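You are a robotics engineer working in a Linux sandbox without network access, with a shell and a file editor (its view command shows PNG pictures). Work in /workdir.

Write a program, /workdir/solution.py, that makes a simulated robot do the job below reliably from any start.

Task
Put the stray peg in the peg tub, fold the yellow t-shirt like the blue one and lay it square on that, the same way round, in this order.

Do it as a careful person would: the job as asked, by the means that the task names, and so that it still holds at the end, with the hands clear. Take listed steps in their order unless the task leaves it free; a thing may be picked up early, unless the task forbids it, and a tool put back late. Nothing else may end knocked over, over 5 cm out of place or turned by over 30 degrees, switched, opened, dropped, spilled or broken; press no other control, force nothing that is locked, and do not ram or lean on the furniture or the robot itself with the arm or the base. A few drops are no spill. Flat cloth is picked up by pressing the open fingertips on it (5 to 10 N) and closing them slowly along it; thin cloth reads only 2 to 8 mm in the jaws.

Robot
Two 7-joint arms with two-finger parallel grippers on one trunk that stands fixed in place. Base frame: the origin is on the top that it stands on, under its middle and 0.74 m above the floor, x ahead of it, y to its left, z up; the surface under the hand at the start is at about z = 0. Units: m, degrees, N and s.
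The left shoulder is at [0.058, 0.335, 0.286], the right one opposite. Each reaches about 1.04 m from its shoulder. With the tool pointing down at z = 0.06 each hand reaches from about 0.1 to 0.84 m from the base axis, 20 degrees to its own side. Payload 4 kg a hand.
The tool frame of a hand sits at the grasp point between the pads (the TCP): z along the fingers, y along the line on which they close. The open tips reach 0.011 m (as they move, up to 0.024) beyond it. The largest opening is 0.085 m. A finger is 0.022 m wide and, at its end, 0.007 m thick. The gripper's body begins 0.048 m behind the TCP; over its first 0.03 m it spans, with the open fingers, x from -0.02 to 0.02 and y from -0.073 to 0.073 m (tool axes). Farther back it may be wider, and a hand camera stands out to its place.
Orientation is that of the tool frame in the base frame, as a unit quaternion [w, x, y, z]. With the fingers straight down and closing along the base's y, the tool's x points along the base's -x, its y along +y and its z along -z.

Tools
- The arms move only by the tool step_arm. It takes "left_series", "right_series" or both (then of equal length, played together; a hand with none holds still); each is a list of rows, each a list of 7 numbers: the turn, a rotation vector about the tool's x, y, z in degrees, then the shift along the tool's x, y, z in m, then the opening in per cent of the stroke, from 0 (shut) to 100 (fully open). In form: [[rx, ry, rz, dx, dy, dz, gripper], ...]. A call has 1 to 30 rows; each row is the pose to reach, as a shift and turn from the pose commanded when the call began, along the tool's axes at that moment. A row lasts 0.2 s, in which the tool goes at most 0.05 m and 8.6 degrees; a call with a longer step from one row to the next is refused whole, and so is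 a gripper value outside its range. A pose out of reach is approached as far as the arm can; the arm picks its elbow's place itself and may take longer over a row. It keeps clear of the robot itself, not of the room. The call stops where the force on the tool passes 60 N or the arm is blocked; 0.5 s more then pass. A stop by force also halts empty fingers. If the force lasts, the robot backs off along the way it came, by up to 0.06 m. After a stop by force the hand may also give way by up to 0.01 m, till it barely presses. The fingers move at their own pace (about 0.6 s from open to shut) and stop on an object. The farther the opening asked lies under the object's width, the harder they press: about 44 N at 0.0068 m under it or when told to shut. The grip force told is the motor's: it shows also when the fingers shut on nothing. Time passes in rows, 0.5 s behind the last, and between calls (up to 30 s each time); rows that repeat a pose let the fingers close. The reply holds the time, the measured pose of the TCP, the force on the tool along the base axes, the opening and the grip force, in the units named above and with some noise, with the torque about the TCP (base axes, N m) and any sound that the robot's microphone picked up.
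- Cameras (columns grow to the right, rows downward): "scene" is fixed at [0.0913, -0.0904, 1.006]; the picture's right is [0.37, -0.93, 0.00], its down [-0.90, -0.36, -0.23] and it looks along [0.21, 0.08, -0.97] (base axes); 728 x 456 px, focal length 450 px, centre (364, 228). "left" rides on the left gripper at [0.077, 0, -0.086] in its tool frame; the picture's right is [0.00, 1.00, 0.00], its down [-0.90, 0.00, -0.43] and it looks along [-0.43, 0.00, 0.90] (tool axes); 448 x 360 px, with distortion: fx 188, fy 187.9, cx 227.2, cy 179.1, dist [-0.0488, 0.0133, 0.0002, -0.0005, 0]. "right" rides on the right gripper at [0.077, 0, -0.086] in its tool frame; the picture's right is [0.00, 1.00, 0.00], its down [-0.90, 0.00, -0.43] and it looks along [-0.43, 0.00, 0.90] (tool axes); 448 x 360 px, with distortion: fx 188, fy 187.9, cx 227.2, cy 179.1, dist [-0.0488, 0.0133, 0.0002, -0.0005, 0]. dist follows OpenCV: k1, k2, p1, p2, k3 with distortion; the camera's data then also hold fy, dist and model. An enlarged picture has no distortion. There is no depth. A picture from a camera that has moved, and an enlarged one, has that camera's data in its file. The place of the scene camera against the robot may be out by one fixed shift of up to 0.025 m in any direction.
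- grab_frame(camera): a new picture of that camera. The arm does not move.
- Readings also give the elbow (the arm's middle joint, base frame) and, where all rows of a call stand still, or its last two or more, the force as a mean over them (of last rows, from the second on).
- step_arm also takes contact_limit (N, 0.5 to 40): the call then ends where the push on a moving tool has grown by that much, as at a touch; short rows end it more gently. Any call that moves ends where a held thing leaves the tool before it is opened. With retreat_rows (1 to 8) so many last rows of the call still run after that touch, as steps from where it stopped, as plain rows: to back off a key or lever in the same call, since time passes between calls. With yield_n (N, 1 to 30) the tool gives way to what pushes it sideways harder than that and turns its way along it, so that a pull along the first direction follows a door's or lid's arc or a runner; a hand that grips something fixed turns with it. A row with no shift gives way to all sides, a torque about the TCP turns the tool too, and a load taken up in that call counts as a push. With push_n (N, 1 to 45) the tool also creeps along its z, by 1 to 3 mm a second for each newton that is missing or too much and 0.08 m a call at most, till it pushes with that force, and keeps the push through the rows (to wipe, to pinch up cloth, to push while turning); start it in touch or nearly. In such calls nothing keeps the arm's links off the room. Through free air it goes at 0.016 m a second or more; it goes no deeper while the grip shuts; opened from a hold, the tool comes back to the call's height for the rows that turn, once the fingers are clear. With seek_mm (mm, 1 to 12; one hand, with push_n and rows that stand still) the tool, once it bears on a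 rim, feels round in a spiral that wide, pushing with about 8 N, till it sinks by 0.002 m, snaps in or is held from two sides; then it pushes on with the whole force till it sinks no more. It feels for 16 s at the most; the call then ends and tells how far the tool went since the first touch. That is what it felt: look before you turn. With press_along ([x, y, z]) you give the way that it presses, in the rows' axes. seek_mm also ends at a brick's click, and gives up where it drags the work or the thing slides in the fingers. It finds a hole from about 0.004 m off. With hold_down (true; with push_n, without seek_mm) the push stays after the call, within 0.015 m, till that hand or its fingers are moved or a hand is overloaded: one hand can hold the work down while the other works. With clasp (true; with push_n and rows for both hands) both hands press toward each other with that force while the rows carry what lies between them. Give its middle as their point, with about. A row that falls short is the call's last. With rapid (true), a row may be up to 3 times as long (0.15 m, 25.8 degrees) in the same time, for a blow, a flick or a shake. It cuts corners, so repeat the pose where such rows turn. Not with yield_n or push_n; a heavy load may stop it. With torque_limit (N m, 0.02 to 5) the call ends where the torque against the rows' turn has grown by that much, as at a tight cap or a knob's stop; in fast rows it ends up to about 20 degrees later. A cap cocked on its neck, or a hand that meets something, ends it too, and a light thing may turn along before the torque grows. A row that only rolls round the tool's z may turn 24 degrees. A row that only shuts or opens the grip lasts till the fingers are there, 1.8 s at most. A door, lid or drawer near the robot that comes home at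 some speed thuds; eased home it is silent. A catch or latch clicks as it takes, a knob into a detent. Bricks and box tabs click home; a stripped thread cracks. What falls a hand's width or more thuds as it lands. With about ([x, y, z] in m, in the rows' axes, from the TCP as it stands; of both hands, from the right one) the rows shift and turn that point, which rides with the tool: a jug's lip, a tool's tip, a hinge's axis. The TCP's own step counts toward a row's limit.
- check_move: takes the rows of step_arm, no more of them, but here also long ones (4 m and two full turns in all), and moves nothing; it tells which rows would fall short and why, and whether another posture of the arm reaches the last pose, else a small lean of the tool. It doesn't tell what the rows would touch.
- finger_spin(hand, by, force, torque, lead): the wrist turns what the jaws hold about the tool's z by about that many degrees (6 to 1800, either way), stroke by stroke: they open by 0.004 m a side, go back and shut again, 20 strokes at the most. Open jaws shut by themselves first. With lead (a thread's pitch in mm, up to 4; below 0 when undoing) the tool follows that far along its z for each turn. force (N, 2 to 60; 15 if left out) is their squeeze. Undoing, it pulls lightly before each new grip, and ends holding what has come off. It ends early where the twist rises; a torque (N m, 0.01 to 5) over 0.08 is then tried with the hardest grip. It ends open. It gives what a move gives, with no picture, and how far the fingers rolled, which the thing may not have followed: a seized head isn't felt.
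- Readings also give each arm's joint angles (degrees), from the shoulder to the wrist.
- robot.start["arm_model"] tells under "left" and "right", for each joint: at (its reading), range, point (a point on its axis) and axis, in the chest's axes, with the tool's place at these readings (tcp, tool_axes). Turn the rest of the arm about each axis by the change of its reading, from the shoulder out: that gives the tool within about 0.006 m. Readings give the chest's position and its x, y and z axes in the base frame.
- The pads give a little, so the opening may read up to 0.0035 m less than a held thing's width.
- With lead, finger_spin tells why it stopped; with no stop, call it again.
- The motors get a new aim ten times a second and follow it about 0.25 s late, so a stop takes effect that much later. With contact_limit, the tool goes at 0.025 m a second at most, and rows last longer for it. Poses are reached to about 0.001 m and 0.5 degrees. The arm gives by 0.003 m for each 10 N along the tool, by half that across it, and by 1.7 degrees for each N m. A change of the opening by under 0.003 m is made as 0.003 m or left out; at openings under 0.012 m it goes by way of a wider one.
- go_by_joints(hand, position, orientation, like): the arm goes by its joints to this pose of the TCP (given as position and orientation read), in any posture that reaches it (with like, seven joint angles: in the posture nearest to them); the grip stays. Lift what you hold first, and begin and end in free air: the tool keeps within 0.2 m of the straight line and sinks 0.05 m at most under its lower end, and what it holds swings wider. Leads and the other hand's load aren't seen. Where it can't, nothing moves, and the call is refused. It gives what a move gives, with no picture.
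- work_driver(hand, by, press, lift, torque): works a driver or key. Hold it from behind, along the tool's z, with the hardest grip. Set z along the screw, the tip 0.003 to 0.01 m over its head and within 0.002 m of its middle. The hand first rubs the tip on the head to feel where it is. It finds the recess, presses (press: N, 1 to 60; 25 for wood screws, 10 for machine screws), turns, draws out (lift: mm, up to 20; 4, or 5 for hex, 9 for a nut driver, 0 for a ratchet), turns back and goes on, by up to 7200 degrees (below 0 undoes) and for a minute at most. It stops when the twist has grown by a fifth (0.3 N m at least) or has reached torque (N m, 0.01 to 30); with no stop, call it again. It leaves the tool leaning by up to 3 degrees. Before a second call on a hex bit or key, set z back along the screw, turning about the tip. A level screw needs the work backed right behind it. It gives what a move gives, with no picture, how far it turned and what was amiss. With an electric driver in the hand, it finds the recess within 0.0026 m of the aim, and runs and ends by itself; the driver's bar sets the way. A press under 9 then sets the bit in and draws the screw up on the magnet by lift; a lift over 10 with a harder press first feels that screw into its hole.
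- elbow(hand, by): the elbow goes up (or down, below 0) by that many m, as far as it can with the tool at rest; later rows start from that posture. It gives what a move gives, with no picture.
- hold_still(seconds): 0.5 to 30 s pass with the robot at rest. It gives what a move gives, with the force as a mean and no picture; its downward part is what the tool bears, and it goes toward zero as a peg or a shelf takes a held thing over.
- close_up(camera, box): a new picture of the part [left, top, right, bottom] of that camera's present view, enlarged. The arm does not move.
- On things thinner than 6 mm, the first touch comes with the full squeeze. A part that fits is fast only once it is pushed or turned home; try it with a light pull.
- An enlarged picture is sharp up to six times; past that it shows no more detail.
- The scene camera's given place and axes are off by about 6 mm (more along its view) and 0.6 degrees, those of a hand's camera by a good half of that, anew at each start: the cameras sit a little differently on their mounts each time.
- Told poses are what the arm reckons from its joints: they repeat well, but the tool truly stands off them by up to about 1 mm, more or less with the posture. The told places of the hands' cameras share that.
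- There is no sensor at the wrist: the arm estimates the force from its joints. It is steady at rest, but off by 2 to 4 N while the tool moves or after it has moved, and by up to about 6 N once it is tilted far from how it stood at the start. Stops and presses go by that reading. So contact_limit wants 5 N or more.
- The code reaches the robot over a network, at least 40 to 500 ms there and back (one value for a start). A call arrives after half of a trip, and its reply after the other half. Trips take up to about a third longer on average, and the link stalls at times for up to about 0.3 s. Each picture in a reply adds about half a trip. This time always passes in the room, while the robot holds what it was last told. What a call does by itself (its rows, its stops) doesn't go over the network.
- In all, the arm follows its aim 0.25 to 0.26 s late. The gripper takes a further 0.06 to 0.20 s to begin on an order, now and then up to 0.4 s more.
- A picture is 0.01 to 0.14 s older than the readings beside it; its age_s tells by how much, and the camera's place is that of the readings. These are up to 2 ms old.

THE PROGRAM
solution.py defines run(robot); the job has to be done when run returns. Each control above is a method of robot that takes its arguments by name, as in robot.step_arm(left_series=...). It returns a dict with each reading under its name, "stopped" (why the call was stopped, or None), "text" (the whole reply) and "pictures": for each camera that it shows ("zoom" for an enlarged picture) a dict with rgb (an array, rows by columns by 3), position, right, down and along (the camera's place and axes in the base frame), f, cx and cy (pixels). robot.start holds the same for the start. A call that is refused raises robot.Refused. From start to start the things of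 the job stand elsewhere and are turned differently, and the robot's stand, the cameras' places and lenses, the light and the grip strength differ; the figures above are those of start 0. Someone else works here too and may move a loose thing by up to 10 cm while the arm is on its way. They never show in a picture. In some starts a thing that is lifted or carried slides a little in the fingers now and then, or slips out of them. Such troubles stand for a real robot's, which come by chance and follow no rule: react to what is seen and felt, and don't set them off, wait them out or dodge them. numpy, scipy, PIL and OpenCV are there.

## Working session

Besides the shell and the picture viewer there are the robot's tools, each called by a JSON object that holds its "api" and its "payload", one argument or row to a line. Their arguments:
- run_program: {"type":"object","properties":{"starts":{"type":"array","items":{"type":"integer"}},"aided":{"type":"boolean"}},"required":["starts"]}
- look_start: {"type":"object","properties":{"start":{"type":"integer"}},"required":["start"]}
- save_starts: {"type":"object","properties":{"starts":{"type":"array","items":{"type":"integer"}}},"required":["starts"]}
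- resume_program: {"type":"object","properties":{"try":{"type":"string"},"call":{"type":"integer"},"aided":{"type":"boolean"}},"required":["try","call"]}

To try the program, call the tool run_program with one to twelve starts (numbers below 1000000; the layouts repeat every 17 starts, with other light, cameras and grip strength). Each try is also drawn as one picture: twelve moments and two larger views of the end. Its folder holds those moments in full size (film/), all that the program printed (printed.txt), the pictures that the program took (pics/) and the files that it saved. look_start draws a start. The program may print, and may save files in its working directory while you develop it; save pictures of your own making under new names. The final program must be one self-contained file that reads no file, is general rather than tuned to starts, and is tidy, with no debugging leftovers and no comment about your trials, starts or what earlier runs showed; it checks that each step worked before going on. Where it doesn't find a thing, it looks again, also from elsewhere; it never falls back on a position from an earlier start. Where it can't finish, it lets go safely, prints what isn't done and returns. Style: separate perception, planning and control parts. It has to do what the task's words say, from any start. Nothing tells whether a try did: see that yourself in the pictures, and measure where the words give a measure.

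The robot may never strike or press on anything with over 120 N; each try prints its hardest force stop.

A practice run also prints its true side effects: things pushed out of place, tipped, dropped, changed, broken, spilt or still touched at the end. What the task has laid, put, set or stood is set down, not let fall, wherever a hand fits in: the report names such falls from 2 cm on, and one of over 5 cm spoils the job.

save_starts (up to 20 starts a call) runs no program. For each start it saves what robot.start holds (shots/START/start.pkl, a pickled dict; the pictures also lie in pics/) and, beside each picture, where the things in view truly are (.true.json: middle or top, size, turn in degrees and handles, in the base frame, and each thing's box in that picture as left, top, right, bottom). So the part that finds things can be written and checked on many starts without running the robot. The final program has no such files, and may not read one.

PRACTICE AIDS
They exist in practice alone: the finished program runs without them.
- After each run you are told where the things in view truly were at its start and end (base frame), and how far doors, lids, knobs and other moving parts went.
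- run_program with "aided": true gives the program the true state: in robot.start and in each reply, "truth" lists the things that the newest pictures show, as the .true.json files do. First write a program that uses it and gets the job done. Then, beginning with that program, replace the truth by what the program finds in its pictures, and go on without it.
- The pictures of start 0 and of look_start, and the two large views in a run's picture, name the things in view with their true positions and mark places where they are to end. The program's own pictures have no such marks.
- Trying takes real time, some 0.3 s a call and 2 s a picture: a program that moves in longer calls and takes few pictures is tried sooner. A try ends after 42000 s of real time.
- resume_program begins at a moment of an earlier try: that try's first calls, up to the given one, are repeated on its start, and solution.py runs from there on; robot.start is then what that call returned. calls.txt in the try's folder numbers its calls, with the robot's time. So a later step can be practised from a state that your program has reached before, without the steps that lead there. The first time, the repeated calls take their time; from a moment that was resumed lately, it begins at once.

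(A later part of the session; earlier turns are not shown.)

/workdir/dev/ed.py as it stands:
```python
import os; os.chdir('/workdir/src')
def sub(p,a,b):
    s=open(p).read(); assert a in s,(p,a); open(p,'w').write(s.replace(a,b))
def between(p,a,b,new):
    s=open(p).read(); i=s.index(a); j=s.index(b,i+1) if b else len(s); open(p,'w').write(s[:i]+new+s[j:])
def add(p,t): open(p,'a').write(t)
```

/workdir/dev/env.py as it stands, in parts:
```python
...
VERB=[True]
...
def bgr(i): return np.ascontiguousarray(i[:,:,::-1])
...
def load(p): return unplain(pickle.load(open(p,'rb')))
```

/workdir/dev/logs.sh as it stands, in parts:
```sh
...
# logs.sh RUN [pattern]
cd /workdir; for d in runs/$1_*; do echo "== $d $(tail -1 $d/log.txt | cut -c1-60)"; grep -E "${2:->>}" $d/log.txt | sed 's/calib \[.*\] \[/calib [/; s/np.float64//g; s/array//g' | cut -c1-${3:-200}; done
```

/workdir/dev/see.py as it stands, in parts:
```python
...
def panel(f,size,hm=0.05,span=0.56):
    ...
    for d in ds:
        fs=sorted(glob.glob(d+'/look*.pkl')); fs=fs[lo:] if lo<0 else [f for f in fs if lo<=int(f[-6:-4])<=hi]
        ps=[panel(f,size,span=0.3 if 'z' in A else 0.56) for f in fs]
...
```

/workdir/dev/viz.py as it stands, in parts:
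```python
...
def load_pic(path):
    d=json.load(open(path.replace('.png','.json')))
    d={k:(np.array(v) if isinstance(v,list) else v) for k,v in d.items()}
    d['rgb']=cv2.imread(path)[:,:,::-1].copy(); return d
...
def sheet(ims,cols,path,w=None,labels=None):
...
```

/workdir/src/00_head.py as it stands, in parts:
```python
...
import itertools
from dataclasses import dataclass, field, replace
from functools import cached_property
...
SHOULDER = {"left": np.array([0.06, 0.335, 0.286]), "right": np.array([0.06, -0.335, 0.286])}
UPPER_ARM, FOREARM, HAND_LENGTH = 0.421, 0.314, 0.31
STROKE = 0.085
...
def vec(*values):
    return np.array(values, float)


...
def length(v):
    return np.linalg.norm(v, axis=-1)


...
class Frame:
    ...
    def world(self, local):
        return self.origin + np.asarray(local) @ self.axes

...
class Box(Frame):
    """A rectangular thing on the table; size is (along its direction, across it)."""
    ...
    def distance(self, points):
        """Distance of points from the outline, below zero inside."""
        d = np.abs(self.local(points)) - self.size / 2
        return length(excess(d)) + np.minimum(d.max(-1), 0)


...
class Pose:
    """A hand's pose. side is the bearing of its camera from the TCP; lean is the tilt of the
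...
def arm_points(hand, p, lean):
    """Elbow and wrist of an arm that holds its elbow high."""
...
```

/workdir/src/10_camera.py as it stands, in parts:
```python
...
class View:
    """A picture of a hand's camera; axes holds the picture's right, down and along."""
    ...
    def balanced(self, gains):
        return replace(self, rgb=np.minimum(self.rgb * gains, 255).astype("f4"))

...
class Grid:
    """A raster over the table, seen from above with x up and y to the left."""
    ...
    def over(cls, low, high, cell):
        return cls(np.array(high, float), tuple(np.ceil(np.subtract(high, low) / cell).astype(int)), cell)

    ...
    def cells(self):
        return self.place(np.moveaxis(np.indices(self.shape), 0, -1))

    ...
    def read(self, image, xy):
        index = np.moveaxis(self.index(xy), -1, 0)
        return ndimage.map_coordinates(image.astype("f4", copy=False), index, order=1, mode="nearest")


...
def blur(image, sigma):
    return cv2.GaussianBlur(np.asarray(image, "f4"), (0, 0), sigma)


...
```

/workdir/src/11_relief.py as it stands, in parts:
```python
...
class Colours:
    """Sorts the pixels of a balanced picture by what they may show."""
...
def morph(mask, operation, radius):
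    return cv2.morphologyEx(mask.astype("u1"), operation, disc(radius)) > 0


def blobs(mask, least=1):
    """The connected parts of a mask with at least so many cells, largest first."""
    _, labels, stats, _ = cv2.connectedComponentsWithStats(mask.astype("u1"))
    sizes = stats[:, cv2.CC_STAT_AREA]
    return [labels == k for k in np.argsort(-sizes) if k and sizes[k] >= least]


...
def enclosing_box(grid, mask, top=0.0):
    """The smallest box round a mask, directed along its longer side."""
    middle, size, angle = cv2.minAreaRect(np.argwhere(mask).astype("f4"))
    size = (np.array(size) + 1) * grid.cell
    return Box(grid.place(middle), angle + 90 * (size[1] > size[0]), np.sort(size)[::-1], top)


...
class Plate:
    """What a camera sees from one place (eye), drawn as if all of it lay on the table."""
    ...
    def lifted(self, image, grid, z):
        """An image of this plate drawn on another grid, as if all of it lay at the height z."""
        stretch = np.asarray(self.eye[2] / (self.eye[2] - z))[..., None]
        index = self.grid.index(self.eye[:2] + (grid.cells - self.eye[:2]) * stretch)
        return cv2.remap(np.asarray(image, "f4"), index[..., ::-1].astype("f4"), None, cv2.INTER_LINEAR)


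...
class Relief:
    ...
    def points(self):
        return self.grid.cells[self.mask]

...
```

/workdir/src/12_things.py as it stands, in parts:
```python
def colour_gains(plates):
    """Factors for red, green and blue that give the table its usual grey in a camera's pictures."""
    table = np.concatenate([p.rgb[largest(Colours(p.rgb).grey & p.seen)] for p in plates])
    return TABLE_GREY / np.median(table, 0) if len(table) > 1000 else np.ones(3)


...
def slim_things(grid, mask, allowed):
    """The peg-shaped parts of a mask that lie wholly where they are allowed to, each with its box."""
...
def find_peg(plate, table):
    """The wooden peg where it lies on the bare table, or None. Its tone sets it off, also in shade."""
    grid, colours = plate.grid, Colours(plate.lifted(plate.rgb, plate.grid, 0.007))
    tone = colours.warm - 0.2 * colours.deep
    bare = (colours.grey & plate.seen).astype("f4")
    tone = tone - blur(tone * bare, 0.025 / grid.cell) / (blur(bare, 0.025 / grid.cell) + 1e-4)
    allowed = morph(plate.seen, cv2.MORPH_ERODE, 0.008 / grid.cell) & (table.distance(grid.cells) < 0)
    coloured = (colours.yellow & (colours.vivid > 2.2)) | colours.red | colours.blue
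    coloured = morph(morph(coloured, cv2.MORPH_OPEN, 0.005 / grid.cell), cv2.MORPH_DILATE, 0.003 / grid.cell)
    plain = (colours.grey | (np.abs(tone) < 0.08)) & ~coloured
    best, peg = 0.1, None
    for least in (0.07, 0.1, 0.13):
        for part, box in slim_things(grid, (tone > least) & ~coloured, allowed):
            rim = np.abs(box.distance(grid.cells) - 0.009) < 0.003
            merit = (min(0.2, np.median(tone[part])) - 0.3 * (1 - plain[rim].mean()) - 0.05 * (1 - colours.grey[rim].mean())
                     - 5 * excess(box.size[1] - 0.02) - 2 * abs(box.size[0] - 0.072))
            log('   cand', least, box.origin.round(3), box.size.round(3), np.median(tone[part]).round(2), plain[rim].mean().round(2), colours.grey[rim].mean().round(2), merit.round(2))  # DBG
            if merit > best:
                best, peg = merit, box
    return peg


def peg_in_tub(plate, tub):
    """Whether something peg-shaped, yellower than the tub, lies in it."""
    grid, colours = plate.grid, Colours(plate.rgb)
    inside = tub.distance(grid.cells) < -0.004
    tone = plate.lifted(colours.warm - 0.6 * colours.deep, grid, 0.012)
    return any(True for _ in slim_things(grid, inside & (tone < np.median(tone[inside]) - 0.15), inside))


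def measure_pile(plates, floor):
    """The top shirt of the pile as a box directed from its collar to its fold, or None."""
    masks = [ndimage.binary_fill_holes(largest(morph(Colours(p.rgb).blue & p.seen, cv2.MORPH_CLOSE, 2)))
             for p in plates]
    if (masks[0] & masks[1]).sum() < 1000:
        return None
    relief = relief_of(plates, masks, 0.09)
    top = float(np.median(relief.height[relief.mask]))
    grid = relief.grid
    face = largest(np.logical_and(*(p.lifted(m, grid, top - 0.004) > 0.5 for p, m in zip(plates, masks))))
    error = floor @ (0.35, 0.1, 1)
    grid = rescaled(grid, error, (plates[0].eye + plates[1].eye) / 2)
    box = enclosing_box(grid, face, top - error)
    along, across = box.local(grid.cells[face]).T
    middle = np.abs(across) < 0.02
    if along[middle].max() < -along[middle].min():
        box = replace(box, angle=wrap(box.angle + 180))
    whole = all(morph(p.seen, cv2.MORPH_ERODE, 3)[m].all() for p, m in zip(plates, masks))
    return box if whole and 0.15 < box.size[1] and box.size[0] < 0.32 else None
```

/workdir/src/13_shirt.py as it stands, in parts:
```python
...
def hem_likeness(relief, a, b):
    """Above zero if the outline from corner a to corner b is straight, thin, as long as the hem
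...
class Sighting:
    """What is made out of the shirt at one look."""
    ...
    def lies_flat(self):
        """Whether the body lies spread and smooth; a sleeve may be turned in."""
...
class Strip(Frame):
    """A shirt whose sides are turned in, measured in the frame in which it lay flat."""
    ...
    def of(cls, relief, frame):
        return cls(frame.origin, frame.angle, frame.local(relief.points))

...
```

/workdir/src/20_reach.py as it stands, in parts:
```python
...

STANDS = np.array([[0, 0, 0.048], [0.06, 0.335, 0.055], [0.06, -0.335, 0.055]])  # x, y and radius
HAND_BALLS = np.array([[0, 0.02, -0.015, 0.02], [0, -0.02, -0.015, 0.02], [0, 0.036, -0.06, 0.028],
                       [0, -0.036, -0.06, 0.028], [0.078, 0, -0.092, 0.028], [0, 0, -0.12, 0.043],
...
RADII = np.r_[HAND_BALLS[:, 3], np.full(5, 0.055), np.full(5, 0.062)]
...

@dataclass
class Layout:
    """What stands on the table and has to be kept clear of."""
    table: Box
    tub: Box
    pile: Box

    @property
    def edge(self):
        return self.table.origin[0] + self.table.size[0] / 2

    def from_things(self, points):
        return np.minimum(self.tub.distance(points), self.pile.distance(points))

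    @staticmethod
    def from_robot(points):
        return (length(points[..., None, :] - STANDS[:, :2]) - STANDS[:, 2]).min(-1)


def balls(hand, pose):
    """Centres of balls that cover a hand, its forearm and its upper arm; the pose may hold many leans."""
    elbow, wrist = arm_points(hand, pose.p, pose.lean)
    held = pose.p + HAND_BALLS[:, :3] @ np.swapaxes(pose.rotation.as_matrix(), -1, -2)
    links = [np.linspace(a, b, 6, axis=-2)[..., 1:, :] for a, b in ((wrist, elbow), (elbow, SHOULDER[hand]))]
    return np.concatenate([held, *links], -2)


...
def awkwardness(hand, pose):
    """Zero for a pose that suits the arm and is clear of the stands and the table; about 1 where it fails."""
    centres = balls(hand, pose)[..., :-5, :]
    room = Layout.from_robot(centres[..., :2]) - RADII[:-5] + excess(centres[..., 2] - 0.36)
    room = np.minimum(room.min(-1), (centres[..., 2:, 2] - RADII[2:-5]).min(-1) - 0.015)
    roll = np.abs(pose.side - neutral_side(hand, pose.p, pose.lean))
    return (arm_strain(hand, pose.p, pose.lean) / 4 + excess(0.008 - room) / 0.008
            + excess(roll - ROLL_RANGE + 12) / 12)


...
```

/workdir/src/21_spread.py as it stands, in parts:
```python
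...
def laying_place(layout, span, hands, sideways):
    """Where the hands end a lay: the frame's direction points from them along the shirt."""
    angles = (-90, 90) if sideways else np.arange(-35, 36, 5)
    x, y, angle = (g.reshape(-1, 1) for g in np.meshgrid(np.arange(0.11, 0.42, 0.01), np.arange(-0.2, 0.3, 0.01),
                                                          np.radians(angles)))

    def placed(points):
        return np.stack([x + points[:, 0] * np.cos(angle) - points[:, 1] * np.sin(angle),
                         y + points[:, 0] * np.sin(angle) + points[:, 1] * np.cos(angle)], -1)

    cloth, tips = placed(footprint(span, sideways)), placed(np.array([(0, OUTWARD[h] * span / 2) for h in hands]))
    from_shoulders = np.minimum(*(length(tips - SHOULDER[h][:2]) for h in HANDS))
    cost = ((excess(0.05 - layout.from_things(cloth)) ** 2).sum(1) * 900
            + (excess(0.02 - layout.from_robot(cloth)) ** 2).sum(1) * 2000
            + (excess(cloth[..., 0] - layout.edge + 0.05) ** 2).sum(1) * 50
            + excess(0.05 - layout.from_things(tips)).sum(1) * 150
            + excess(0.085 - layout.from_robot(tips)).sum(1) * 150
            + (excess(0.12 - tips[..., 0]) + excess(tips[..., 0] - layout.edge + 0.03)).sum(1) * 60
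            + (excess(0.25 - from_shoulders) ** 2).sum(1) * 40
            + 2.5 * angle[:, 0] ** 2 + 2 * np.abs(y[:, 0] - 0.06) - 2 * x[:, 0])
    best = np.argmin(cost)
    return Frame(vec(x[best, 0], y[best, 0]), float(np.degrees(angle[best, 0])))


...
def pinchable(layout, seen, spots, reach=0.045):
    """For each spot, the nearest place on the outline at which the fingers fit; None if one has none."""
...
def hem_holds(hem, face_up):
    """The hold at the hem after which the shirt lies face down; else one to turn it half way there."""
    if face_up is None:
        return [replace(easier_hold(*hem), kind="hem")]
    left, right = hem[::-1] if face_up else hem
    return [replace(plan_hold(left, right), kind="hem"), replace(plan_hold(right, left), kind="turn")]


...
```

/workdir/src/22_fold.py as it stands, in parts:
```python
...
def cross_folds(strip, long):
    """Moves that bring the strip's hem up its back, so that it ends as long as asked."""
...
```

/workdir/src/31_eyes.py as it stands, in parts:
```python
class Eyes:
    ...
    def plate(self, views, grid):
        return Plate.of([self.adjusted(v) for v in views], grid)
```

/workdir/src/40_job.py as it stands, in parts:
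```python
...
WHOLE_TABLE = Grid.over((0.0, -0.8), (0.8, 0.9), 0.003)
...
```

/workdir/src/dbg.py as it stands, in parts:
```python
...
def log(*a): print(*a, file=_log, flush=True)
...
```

View /workdir/pics/a.png

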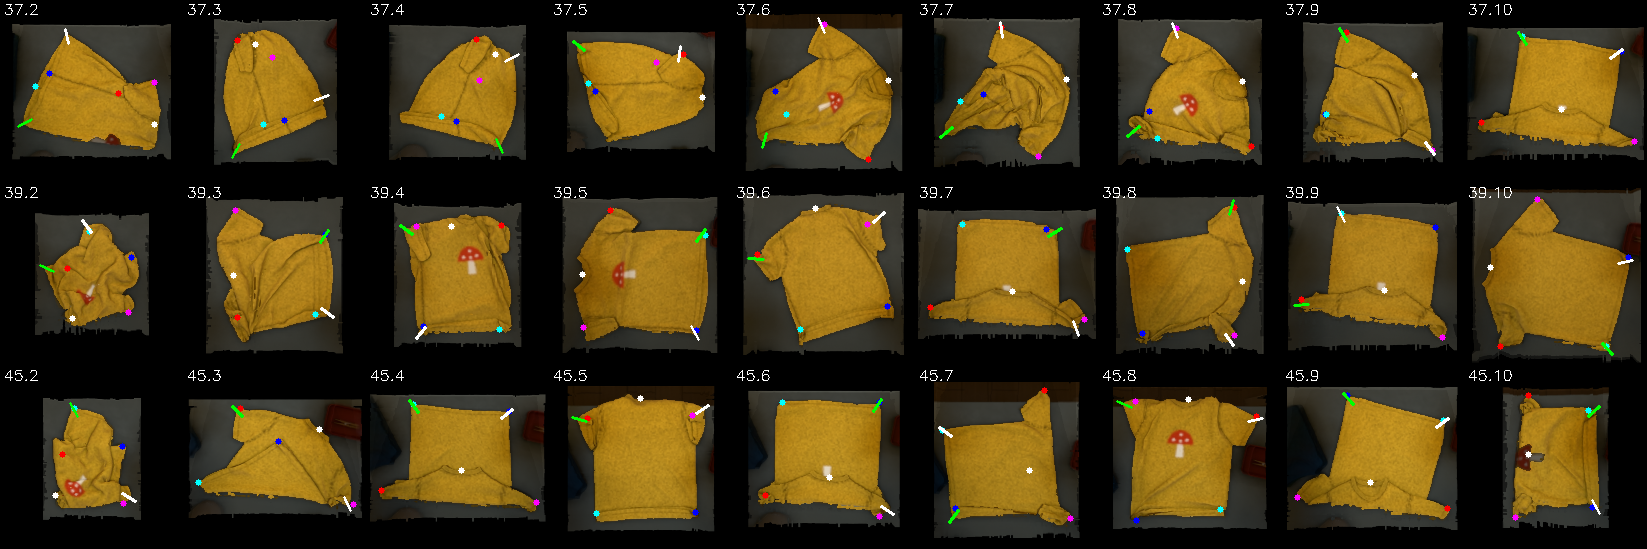

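```bash
cd /workdir/dev; cat t9.py | head -30; ls ../runs/027_start41/pics | head -40 | tr '\n' ' '; cat > t16.py <<'E'
from env import *
for s,k in ((39,6),(39,7),(39,9),(45,5),(45,6),(44,7),(44,8),(42,8),(42,5)):
    d=load(f'/workdir/runs/027_start{s}/look{k:02d}.pkl'); S=Sighting(d['relief']); L=d['layout']; print(s,k,d['laid'].kind,d['laid'].face_up,'area %.3f'%S.relief.area,end=''); S.lies_flat()
    lk,pair=max(((hem_likeness(S.relief,*p),p) for p in itertools.permutations(S.corners,2)),key=lambda o:o[0])
    h=S.hem and pinchable(L,S,S.hem)
    print('    lk %.2f'%lk,[p.xy for p in pair],'hem',h and [p.xy for p in h],h and [(x.kind,round(x.cost,1)) for x in hem_holds(h,True)], np.array(d['truth']['yellow t-shirt']['own_corners'])[:2,:2].tolist())
E
python3 t16.py
```

```text
from env import *
from viz import load_pic
from layouts import LAY
VERB[0]=len(sys.argv)>1
for r in sorted(glob.glob('/workdir/runs/02[0-9]_*')):
    if not os.path.exists(r+'/calib.pkl') or os.path.getsize(r+'/calib.pkl')<1e5: continue
    s=int(r.split('start')[1])%17
    T=[t for c in ('scene','left','right') for t in json.load(open(f'/workdir/shots/{s}/pics/000_{c}.true.json'))['things'] if 'stray' in t['name']]
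    if not T: continue
    spot=vec(*T[0]['centre'][:2]); views,close=load(r+'/calib.pkl')
    for v in views: v.rgb=v.rgb.astype('f4')
    g={h:colour_gains([Plate.of([v],WHOLE_TABLE) for v in views[2:4] if v.hand==h]) for h in HANDS}
    table=Box(vec((LAY[s]['X']-0.1)/2,0),0,vec(LAY[s]['X']+0.1,1.2)); o=[]
    fs=sorted(glob.glob(r+'/pics/*.png'))
    for k,f in enumerate(fs):
        if 'right' not in f: continue
        p=load_pic(f)
        if p['position'][2]<0.3:
            grid=Grid.over(spot-.16,spot+.16,.001); b=find_peg(Plate.of([View.of('right',p).balanced(g['right'])],grid),table)
            o.append(b and (np.round((b.origin-spot)*1000),round(wrap(2*(b.angle-T[0]['yaw']))/2),np.round(b.size*1000)))
            zs=[x for x in fs[:k] if 'zoom' in x][-2:]; w=[x for x in fs[:k] if 'right' in x][-1]
            b=find_peg(Plate.of([View.of('right',load_pic(x)).balanced(g['right']) for x in [w]+zs],Grid.over((0.0, -0.6), (0.7, 0.7), 0.0015)),table)
            o.append(b and (np.round((b.origin-spot)*1000),round(wrap(2*(b.angle-T[0]['yaw']))/2),np.round(b.size*1000)))
            break
    print(r[14:],*o)
000_left.json 000_left.png 000_right.json 000_right.png 000_scene.json 000_scene.png 003_left.json 003_left.png 004_right.json 004_right.png 005_zoom.json 005_zoom.png 006_zoom.json 006_zoom.png 011_left.json 011_left.png 012_right.json 012_right.png 013_zoom.json 013_zoom.png 014_zoom.json 014_zoom.png 017_left.json 017_left.png 018_right.json 018_right.png 019_zoom.json 019_zoom.png 020_zoom.json 020_zoom.png 023_right.json 023_right.png 028_right.json 028_right.png 033_right.json 033_right.png 036_left.json 036_left.png 037_right.json 037_right.png 39 6 hem None area 0.118  flat? mis 11.0 ang 16 [0.  0.  1.  0.9 1.  0.5 1.  1. ] down [0.005 0.009 0.013]
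    lk -0.04 [array([0.133, 0.21 ]), array([ 0.212, -0.066])] hem None None [[0.242, -0.052], [0.171, 0.212]]
39 7 sleeves True area 0.106  flat? mis 12.4 ang -92 [1.  0.8 1.  1.  0.  0.2 0.  0.2] down [0.004 0.01  0.019]
    lk -0.34 [array([ 0.495, -0.045]), array([0.521, 0.246])] hem None None [[0.503, -0.02], [0.52, 0.237]]
39 9 sleeves True area 0.108  flat? mis 13.4 ang 82 [0.9 0.9 1.  1.  0.2 0.  0.2 0. ] down [0.005 0.007 0.013]
    lk -0.19 [array([ 0.523, -0.035]), array([0.561, 0.248])] hem None None [[0.521, -0.041], [0.563, 0.245]]
45 5 hem None area 0.120  flat? mis 9.6 ang 2 [1.  1.  1.  1.  0.5 0.4 0.  0. ] down [0.004 0.006 0.009]
    lk 0.22 [array([0.178, 0.309]), array([0.191, 0.012])] hem [array([0.178, 0.309]), array([0.191, 0.012])] [('hem', 28.9), ('turn', 1.3)] [[0.201, 0.012], [0.197, 0.316]]
45 6 sleeves True area 0.105  flat? mis 13.0 ang -92 [1.  0.8 1.  1.  0.  0.3 0.  0. ] down [0.004 0.007 0.01 ]
    lk -0.04 [array([0.439, 0.012]), array([0.448, 0.299])] hem None None [[0.448, 0.003], [0.448, 0.302]]
44 7 hem None area 0.122  flat? mis 7.8 ang 9 [0.8 0.  1.  0.9 0.8 0.9 0.7 0.8] down [0.005 0.008 0.013]
    lk 0.05 [array([0.176, 0.213]), array([ 0.242, -0.073])] hem [array([0.176, 0.213]), array([ 0.242, -0.073])] [('hem', 16.6), ('turn', 1.4)] [[0.26, -0.075], [0.194, 0.205]]
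44 8 hem None area 0.125  flat? mis 6.1 ang 9 [1.  0.3 1.  0.9 1.  0.6 1.  1. ] down [0.005 0.005 0.006]
    lk 0.19 [array([0.176, 0.2  ]), array([ 0.235, -0.08 ])] hem [array([0.176, 0.2  ]), array([ 0.235, -0.08 ])] [('hem', 21.3), ('turn', 1.3)] [[0.253, -0.09], [0.184, 0.206]]
42 8 hem None area 0.126  flat? mis 6.0 ang -3 [0.7 0.2 1.  1.  0.9 1.  1.  1. ] down [0.004 0.005 0.006]
    lk 0.10 [array([0.27 , 0.235]), array([ 0.263, -0.053])] hem [array([0.27 , 0.235]), array([ 0.263, -0.053])] [('hem', 13.4), ('turn', 0.6)] [[0.255, -0.059], [0.262, 0.237]]
42 5 hem None area 0.120  flat? mis 10.7 ang -2 [0.  0.  0.9 0.9 1.  0.3 1.  1. ] up [0.005 0.006 0.009]
    lk -0.15 [array([0.29 , 0.201]), array([ 0.266, -0.092])] hem [array([0.288, 0.2  ]), array([ 0.266, -0.092])] [('hem', 23.5), ('turn', 0.4)] [[0.307, 0.206], [0.317, -0.094]]
```

```bash
cd /workdir/dev; cat > t17.py <<'E'
from see import *
ims=[];labs=[]
for r in sorted(glob.glob('/workdir/runs/027_*')):
    prev=None
    for f in sorted(glob.glob(r+'/look*.pkl')):
        d=load(f); t=d['truth']['peg tub']; c=vec(*t['centre'][:2])
        if prev is not None and length(c-prev[0])>0.002:
            print(f[14:],c-prev[0],d['laid'].place)
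            for g in (prev[1],f): ims.append(panel(g,250,span=0.7)[0]); labs.append(g[23:-4])
        prev=c,f
for s in (40,41,43):
    from viz import load_pic
    r=f'/workdir/runs/027_start{s}'; views,_=load(r+'/calib.pkl')
    g=colour_gains([Plate.of([replace(v,rgb=v.rgb.astype('f4'))],WHOLE_TABLE) for v in views if v.hand=='right'])
    low=[p for f in sorted(glob.glob(r+'/pics/*right.png')) for p in [load_pic(f)] if p['position'][2]<0.35]
    tub={40:Box(vec(.45,-.141),42.1,vec(.134,.094),.04),41:Box(vec(.327,-.1),54.3,vec(.134,.093),.04),43:Box(vec(.471,-.08),55.3,vec(.132,.092),.04)}[s]
    grid=Grid.over(tub.origin-.1,tub.origin+.1,.001); P=Plate.of([View.of('right',low[2]).balanced(g)],grid); C=Colours(P.rgb)
    tone=P.lifted(C.warm-.6*C.deep,grid,.012); ins=tub.distance(grid.cells)<-.004; m=ins&(tone<np.median(tone[ins])-.15)
    print(s,peg_in_tub(P,tub),[enclosing_box(grid,b).size for b in blobs(morph(morph(m,cv2.MORPH_CLOSE,3),cv2.MORPH_OPEN,3),30)])
    a=bgr(P.lifted(P.rgb,grid,.012).astype('u1')); b=a.copy(); b[m]=255; ims+=[a,b]; labs+=[s,'']
sheet(ims,6,'/workdir/pics/a.png',labels=labs)
E
python3 t17.py
```

```text
40 False [array([0.078, 0.061]), array([0.008, 0.007])]
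41 False [array([0.08 , 0.061]), array([0.013, 0.009])]
43 False [array([0.085, 0.067]), array([0.01, 0.01])]
```

View /workdir/pics/a.png

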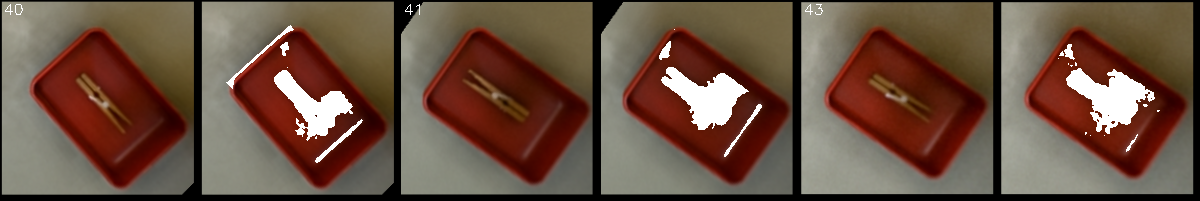

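```bash
cd /workdir/dev; cat > /tmp/p.py <<'E'
from ed import *
between('12_things.py','def peg_in_tub','def measure_pile','''def peg_in_tub(plate, tub):
    """Whether something peg-shaped, yellower than the tub, lies in it."""
    grid, (r, g, b) = plate.grid, np.moveaxis(Colours(plate.rgb).rgb, -1, 0)
    inside = tub.distance(grid.cells) < -0.004
    tone = plate.lifted((g - b) / r, grid, 0.012)
    return any(True for more in (0.06, 0.1, 0.15)
               for _ in slim_things(grid, inside & (tone > np.median(tone[inside]) + more), inside))


''')
sub('12_things.py','''(table.distance(grid.cells) < 0)
''','''(table.distance(grid.cells) < 0)
    allowed &= from_robot(grid.cells) > 0.005
''')
sub('20_reach.py','''
    @staticmethod
    def from_robot(points):
        return (length(points[..., None, :] - STANDS[:, :2]) - STANDS[:, 2]).min(-1)
''','')
sub('20_reach.py','STANDS = np.array([[0, 0, 0.048], [0.06, 0.335, 0.055], [0.06, -0.335, 0.055]])  # x, y and radius\n','')
sub('00_head.py','UPPER_ARM, FOREARM','STANDS = np.array([[0, 0, 0.048], [0.06, 0.335, 0.055], [0.06, -0.335, 0.055]])  # x, y and radius\nUPPER_ARM, FOREARM')
sub('00_head.py','''@dataclass
class Frame:''','''def from_robot(points):
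    """Distance of places on the table from the robot's stands."""
    return (length(points[..., None, :] - STANDS[:, :2]) - STANDS[:, 2]).min(-1)


@dataclass
class Frame:''')
sub('20_reach.py','Layout.from_robot','from_robot'); sub('21_spread.py','layout.from_robot','from_robot')
sub('00_head.py','dataclass, field, replace','dataclass, replace')
E
PYTHONPATH=. python3 /tmp/p.py; cat > t17.py <<'E'
from see import *
from viz import load_pic
VERB[0]=False
ims=[];labs=[]
for r in sorted(glob.glob('/workdir/runs/02[5-7]_*')):
    prev=None; fs=sorted(glob.glob(r+'/look*.pkl'))
    for f in fs:
        if '027' not in r or r[-2:] not in ('36','42','45'): break
        d=load(f); c=d['layout'].tub.origin
        if prev is not None and length(c-prev[0])>0.006:
            print(f[14:],c-prev[0],d['laid'].place)
            for g in (prev[1],f): ims.append(panel(g,250,span=0.7)[0]); labs.append(g[23:-4])
        prev=c,f
    views,_=load(r+'/calib.pkl')
    g=colour_gains([Plate.of([replace(v,rgb=v.rgb.astype('f4'))],WHOLE_TABLE) for v in views if v.hand=='right'])
    l=[x for x in open(r+'/log.txt') if x.startswith('tub Box')]
    if not l: continue
    array=np.array; tub=eval(l[0][4:]); P=[load_pic(f) for f in sorted(glob.glob(r+'/pics/*right.png'))[:10]]
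    grid=Grid.over(tub.origin-.12,tub.origin+.12,.001)
    print(r[14:],''.join(('L' if p['position'][2]<.35 else '')+str(int(peg_in_tub(Plate.of([View.of('right',p).balanced(g)],grid),tub))) for p in P),end=' ')
sheet(ims,6,'/workdir/pics/a.png',labels=labs)
E
python3 t17.py 2>&1 | grep -v Warn
```

```text
025_start18 L0000L0L1L0110 025_start20 0000L0L0L0011 025_start24 0000L00L00L00 025_start25 0000L0L0L1100 025_start26 0010L1L1L1000 025_start28 0101L0L0L10L00 025_start29 0000L0L0L0110 025_start31 0000L0L0L1011 025_start32 0000L0L0L1111 025_start33 0000L0L0L1111 026_start25 0000L0L0L1110 026_start26 0010L0L1L1000 026_start29 0000L0L0L0110 027_start34 00000L0L0L000 027_start35 L00000L0L1L011 027_start36/look10.pkl [ 0.01  -0.025] Frame(origin=array([0.2 , 0.09]), angle=5.0)
027_start36/look11.pkl [-0.001  0.007] None
027_start37 0000L0L0L0111 027_start38 L00000L0L1L000 027_start40 0000L0L0L00L00 027_start41 1001L0L0L00L01 027_start42/look06.pkl [-0.008 -0.006] Frame(origin=array([0.19, 0.04]), angle=0.0)
027_start42 0000L0L0L1110 027_start43 0000L0L1L10L00 027_start44 L0000L0L0L01L01 027_start45 0000L0L0L10L01 
```

View /workdir/pics/a.png

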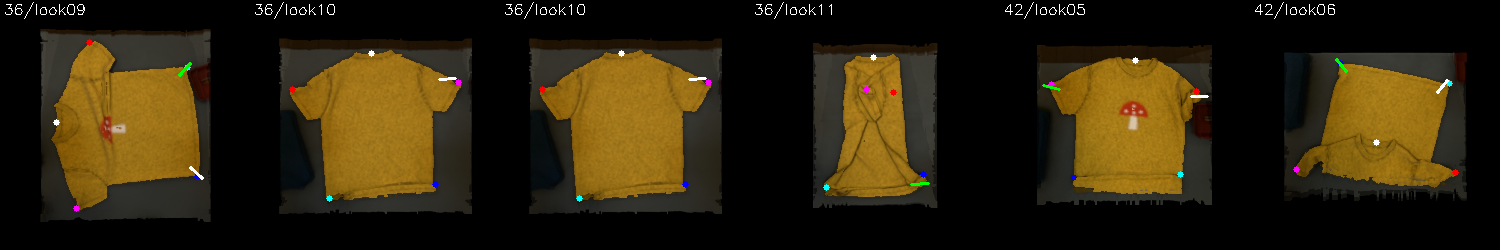

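```bash
cd /workdir/dev; cat > /tmp/p.py <<'E'
from ed import *
between('12_things.py','def peg_in_tub','def measure_pile','''def peg_in_tub(plate, tub):
    """Whether a peg-sized bar lies in the tub that is less red than the floor on both its sides."""
    grid = plate.grid
    redness = blur(plate.lifted(np.where(plate.seen, Colours(plate.rgb).warm, 0), grid, 0.012), 0.003 / grid.cell)
    middles = grid.cells[::2, ::2][tub.distance(grid.cells[::2, ::2]) < -0.008]
    pattern = np.array(list(itertools.product(np.linspace(-0.024, 0.024, 5), (0, -0.015, 0.015))))
    contrast = 0.0
    for angle in range(0, 180, 10):
        tones = grid.read(redness, middles[:, None] + Frame(vec(0, 0), angle).world(pattern)).reshape(-1, 5, 3)
        contrast = np.max(np.sort(tones[..., 1:].min(-1) - tones[..., 0])[:, 1], initial=contrast)
    log('  peg in tub %.2f' % contrast); peg_in_tub.c = contrast  # DBG
    return contrast > 0.25


''')
E
PYTHONPATH=. python3 /tmp/p.py; cat > t17.py <<'E'
from see import *
from viz import load_pic
VERB[0]=False
for r in sorted(glob.glob('/workdir/runs/02[5-7]_*')):
    views,_=load(r+'/calib.pkl')
    g=colour_gains([Plate.of([replace(v,rgb=v.rgb.astype('f4'))],WHOLE_TABLE) for v in views if v.hand=='right'])
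    l=[x for x in open(r+'/log.txt') if x.startswith('tub Box')]
    if not l: continue
    array=np.array; tub=eval(l[0][4:]); P=[load_pic(f) for f in sorted(glob.glob(r+'/pics/*right.png'))[:9]]
    grid=Grid.over(tub.origin-.12,tub.origin+.12,.001); o=[]
    for p in P: peg_in_tub(Plate.of([View.of('right',p).balanced(g)],grid),tub); o.append(('L' if p['position'][2]<.35 else '')+'%d'%(100*peg_in_tub.c))
    print(r[-2:],*o,end=' | ')
E
python3 t17.py 2>&1 | grep -v Warn
```

```text
18 L31 15 21 9 L0 L15 L8 30 43 | 20 34 16 20 31 L0 L30 L58 18 35 | 24 30 28 17 19 L0 16 L0 18 L0 | 25 34 14 18 23 L0 L17 L74 57 58 | 26 22 32 29 10 L0 L15 L56 10 16 | 28 15 10 16 24 L4 L34 L59 23 L0 | 29 19 24 19 0 L0 L16 L7 76 71 | 31 32 26 24 36 L0 L12 L58 15 25 | 32 27 0 29 34 L33 L33 L70 85 82 | 33 11 18 9 10 L0 L25 L63 61 56 | 25 33 15 17 24 L0 L10 L72 55 58 | 26 22 33 30 9 L0 L12 L58 12 18 | 29 19 24 20 0 L0 L15 L5 73 72 | 34 33 21 29 31 21 L0 L26 L71 27 | 35 L24 17 23 25 24 L0 L11 L9 28 | 37 30 14 19 39 L0 L25 L65 24 30 | 38 L31 20 26 30 10 L0 L16 L10 54 | 40 24 15 31 39 L0 L27 L67 26 L0 | 41 21 20 15 22 L0 L52 L52 12 L0 | 42 33 22 20 22 L0 L20 L69 51 60 | 43 30 33 30 14 L0 L16 L62 14 L0 | 44 L20 14 22 20 L0 L14 L65 47 L0 | 45 9 10 12 4 L1 L29 L64 13 L27 | 
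```

```bash
cd /workdir/dev; grep -h "check:" ../runs/027_*/log.txt | cut -c1-260 | head -3; cat > t18.py <<'E'
from env import *
VERB[0]=False
d=load('/workdir/runs/027_start38/look04.pkl'); F=Sighting(d['relief']).fit
st=Strip.of(load('/workdir/runs/027_start38/look06.pkl')['relief'],F)
for m in cross_folds(st,.222):
    q=m.pinches['left']; e,w=arm_points('left',q.p,q.lean); c=balls('left',q)
    print(q.p,round(q.side),q.lean,round(m.cost,1),awkwardness('left',q),'wrist',w,'elbow',e,'span',length(w-SHOULDER['left']),(from_robot(c[:-5,:2])-RADII[:-5]))
import re
print('reached near own shoulder:')
for f in sorted(glob.glob('/workdir/runs/02[5-7]_*/log.txt')):
    for l in open(f):
        for h,p,s,ln in re.findall(r'\| ([lr]) \[([^\]]+)\] s(-?\d+) l\[([^\]]+)\]',l):
            h={'l':'left','r':'right'}[h]; p=vec(*map(float,p.split())); ln=vec(*map(float,ln.split()))
            if p[2]<.03 and length(p[:2]-SHOULDER[h][:2])<.145:
                q=Pose(p,float(s),ln,0); e,w=arm_points(h,p,ln); print(h,p,s,ln,'span %.3f'%length(w-SHOULDER[h]),'e',e,'room %.3f'%(from_robot(balls(h,q)[:-5,:2])-RADII[:-5]).min())
E
python3 t18.py
```

```text
  check: right hand would fall short: row 7 (row 7: the arm would meet the robot's body; short by 0.021 m and 0.0 degrees; no clear posture reaches the last pose from here; it does with the tool turned by [-12
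  check: left hand would fall short: row 6 (row 6: the arm would meet the robot's body; short by 0.015 m and 0.0 degrees; no clear posture reaches the last pose from here; it does with the tool turned by [12.0
  check: left hand would fall short: row 7 (row 7: the arm would meet the robot's body; short by 0.029 m and 0.0 degrees; no clear posture reaches the last pose from here; it does with the tool turned by [7.0,
[0.149 0.298 0.024] 62 [-36.   6.] 3.4 0.030304983476853176 wrist [0.331 0.267 0.273] elbow [0.346 0.264 0.586] span 0.27939390033046296 [0.046 0.014 0.077 0.02  0.093 0.069 0.101 0.135 0.166 0.172 0.175 0.179 0.182 0.185]
[0.149 0.298 0.024] -118 [-36. -36.] 3.9 0.0 wrist [0.319 0.468 0.219] elbow [0.366 0.492 0.528] span 0.2987248742983601 [0.008 0.045 0.011 0.07  0.044 0.059 0.096 0.137 0.177 0.192 0.202 0.213 0.224 0.234]
[0.149 0.298 0.024] -118 [-36. -24.] 6.3 0.0 wrist [0.326 0.416 0.249] elbow [0.366 0.428 0.56 ] span 0.28004595540760024 [0.01  0.046 0.012 0.072 0.052 0.06  0.093 0.129 0.164 0.176 0.184 0.193 0.201 0.209]
[0.149 0.298 0.024] 62 [-36.   6.] 7.1 0.030304983476853176 wrist [0.331 0.267 0.273] elbow [0.346 0.264 0.586] span 0.27939390033046296 [0.046 0.014 0.077 0.02  0.093 0.069 0.101 0.135 0.166 0.172 0.175 0.179 0.182 0.185]
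reached near own shoulder:
left [0.17  0.325 0.027] 15 [-32.  -8.] span 0.275 e [0.338 0.366 0.601] room 0.038
left [0.153 0.379 0.028] 21 [-32. -12.] span 0.277 e [0.321 0.442 0.598] room 0.037
left [0.201 0.35  0.029] -21 [-24.  10.] span 0.270 e [0.312 0.3   0.621] room 0.065
left [0.148 0.348 0.028] 4 [-36.  -2.] span 0.271 e [0.348 0.36  0.592] room 0.023
left [0.141 0.425 0.028] 49 [-20. -22.] span 0.275 e [0.239 0.533 0.611] room 0.055
right [ 0.194 -0.374  0.028] -40 [-26.   4.] span 0.277 e [ 0.311 -0.391  0.619] room 0.065
right [ 0.202 -0.364  0.029] -40 [-26.   4.] span 0.283 e [ 0.312 -0.38   0.62 ] room 0.069
left [0.145 0.266 0.027] 67 [ 4. 40.] span 0.277 e [0.132 0.039 0.576] room 0.022
left [0.173 0.281 0.028] 23 [-34. -12.] span 0.285 e [0.348 0.342 0.593] room 0.043
left [0.168 0.269 0.028] 28 [-34. -12.] span 0.280 e [0.349 0.33  0.593] room 0.042
left [0.17  0.253 0.028] 21 [-34. -12.] span 0.283 e [0.348 0.313 0.593] room 0.052
left [0.158 0.395 0.028] 23 [-30. -12.] span 0.280 e [0.308 0.455 0.604] room 0.047
right [ 0.182 -0.264  0.028] -34 [-32.  16.] span 0.284 e [ 0.347 -0.345  0.593] room 0.053
left [0.17  0.362 0.029] 8 [-32.  -6.] span 0.280 e [0.33  0.392 0.604] room 0.046
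left [0.175 0.364 0.029] 46 [-24. -24.] span 0.282 e [0.296 0.486 0.6  ] room 0.042
left [0.195 0.382 0.028] 29 [-24. -12.] span 0.283 e [0.299 0.436 0.618] room 0.073
left [0.184 0.364 0.028] 76 [-16. -32.] span 0.280 e [0.27  0.531 0.593] room 0.042
left [0.165 0.401 0.028] 39 [-24. -20.] span 0.284 e [0.279 0.497 0.607] room 0.056
left [0.171 0.327 0.026] 40 [-30. -20.] span 0.279 e [0.334 0.432 0.59 ] room 0.032
left [0.177 0.381 0.029] 33 [-26. -16.] span 0.282 e [0.3   0.458 0.61 ] room 0.056
left [0.166 0.281 0.026] 46 [-34. -16.] span 0.279 e [0.355 0.363 0.585] room 0.032
```

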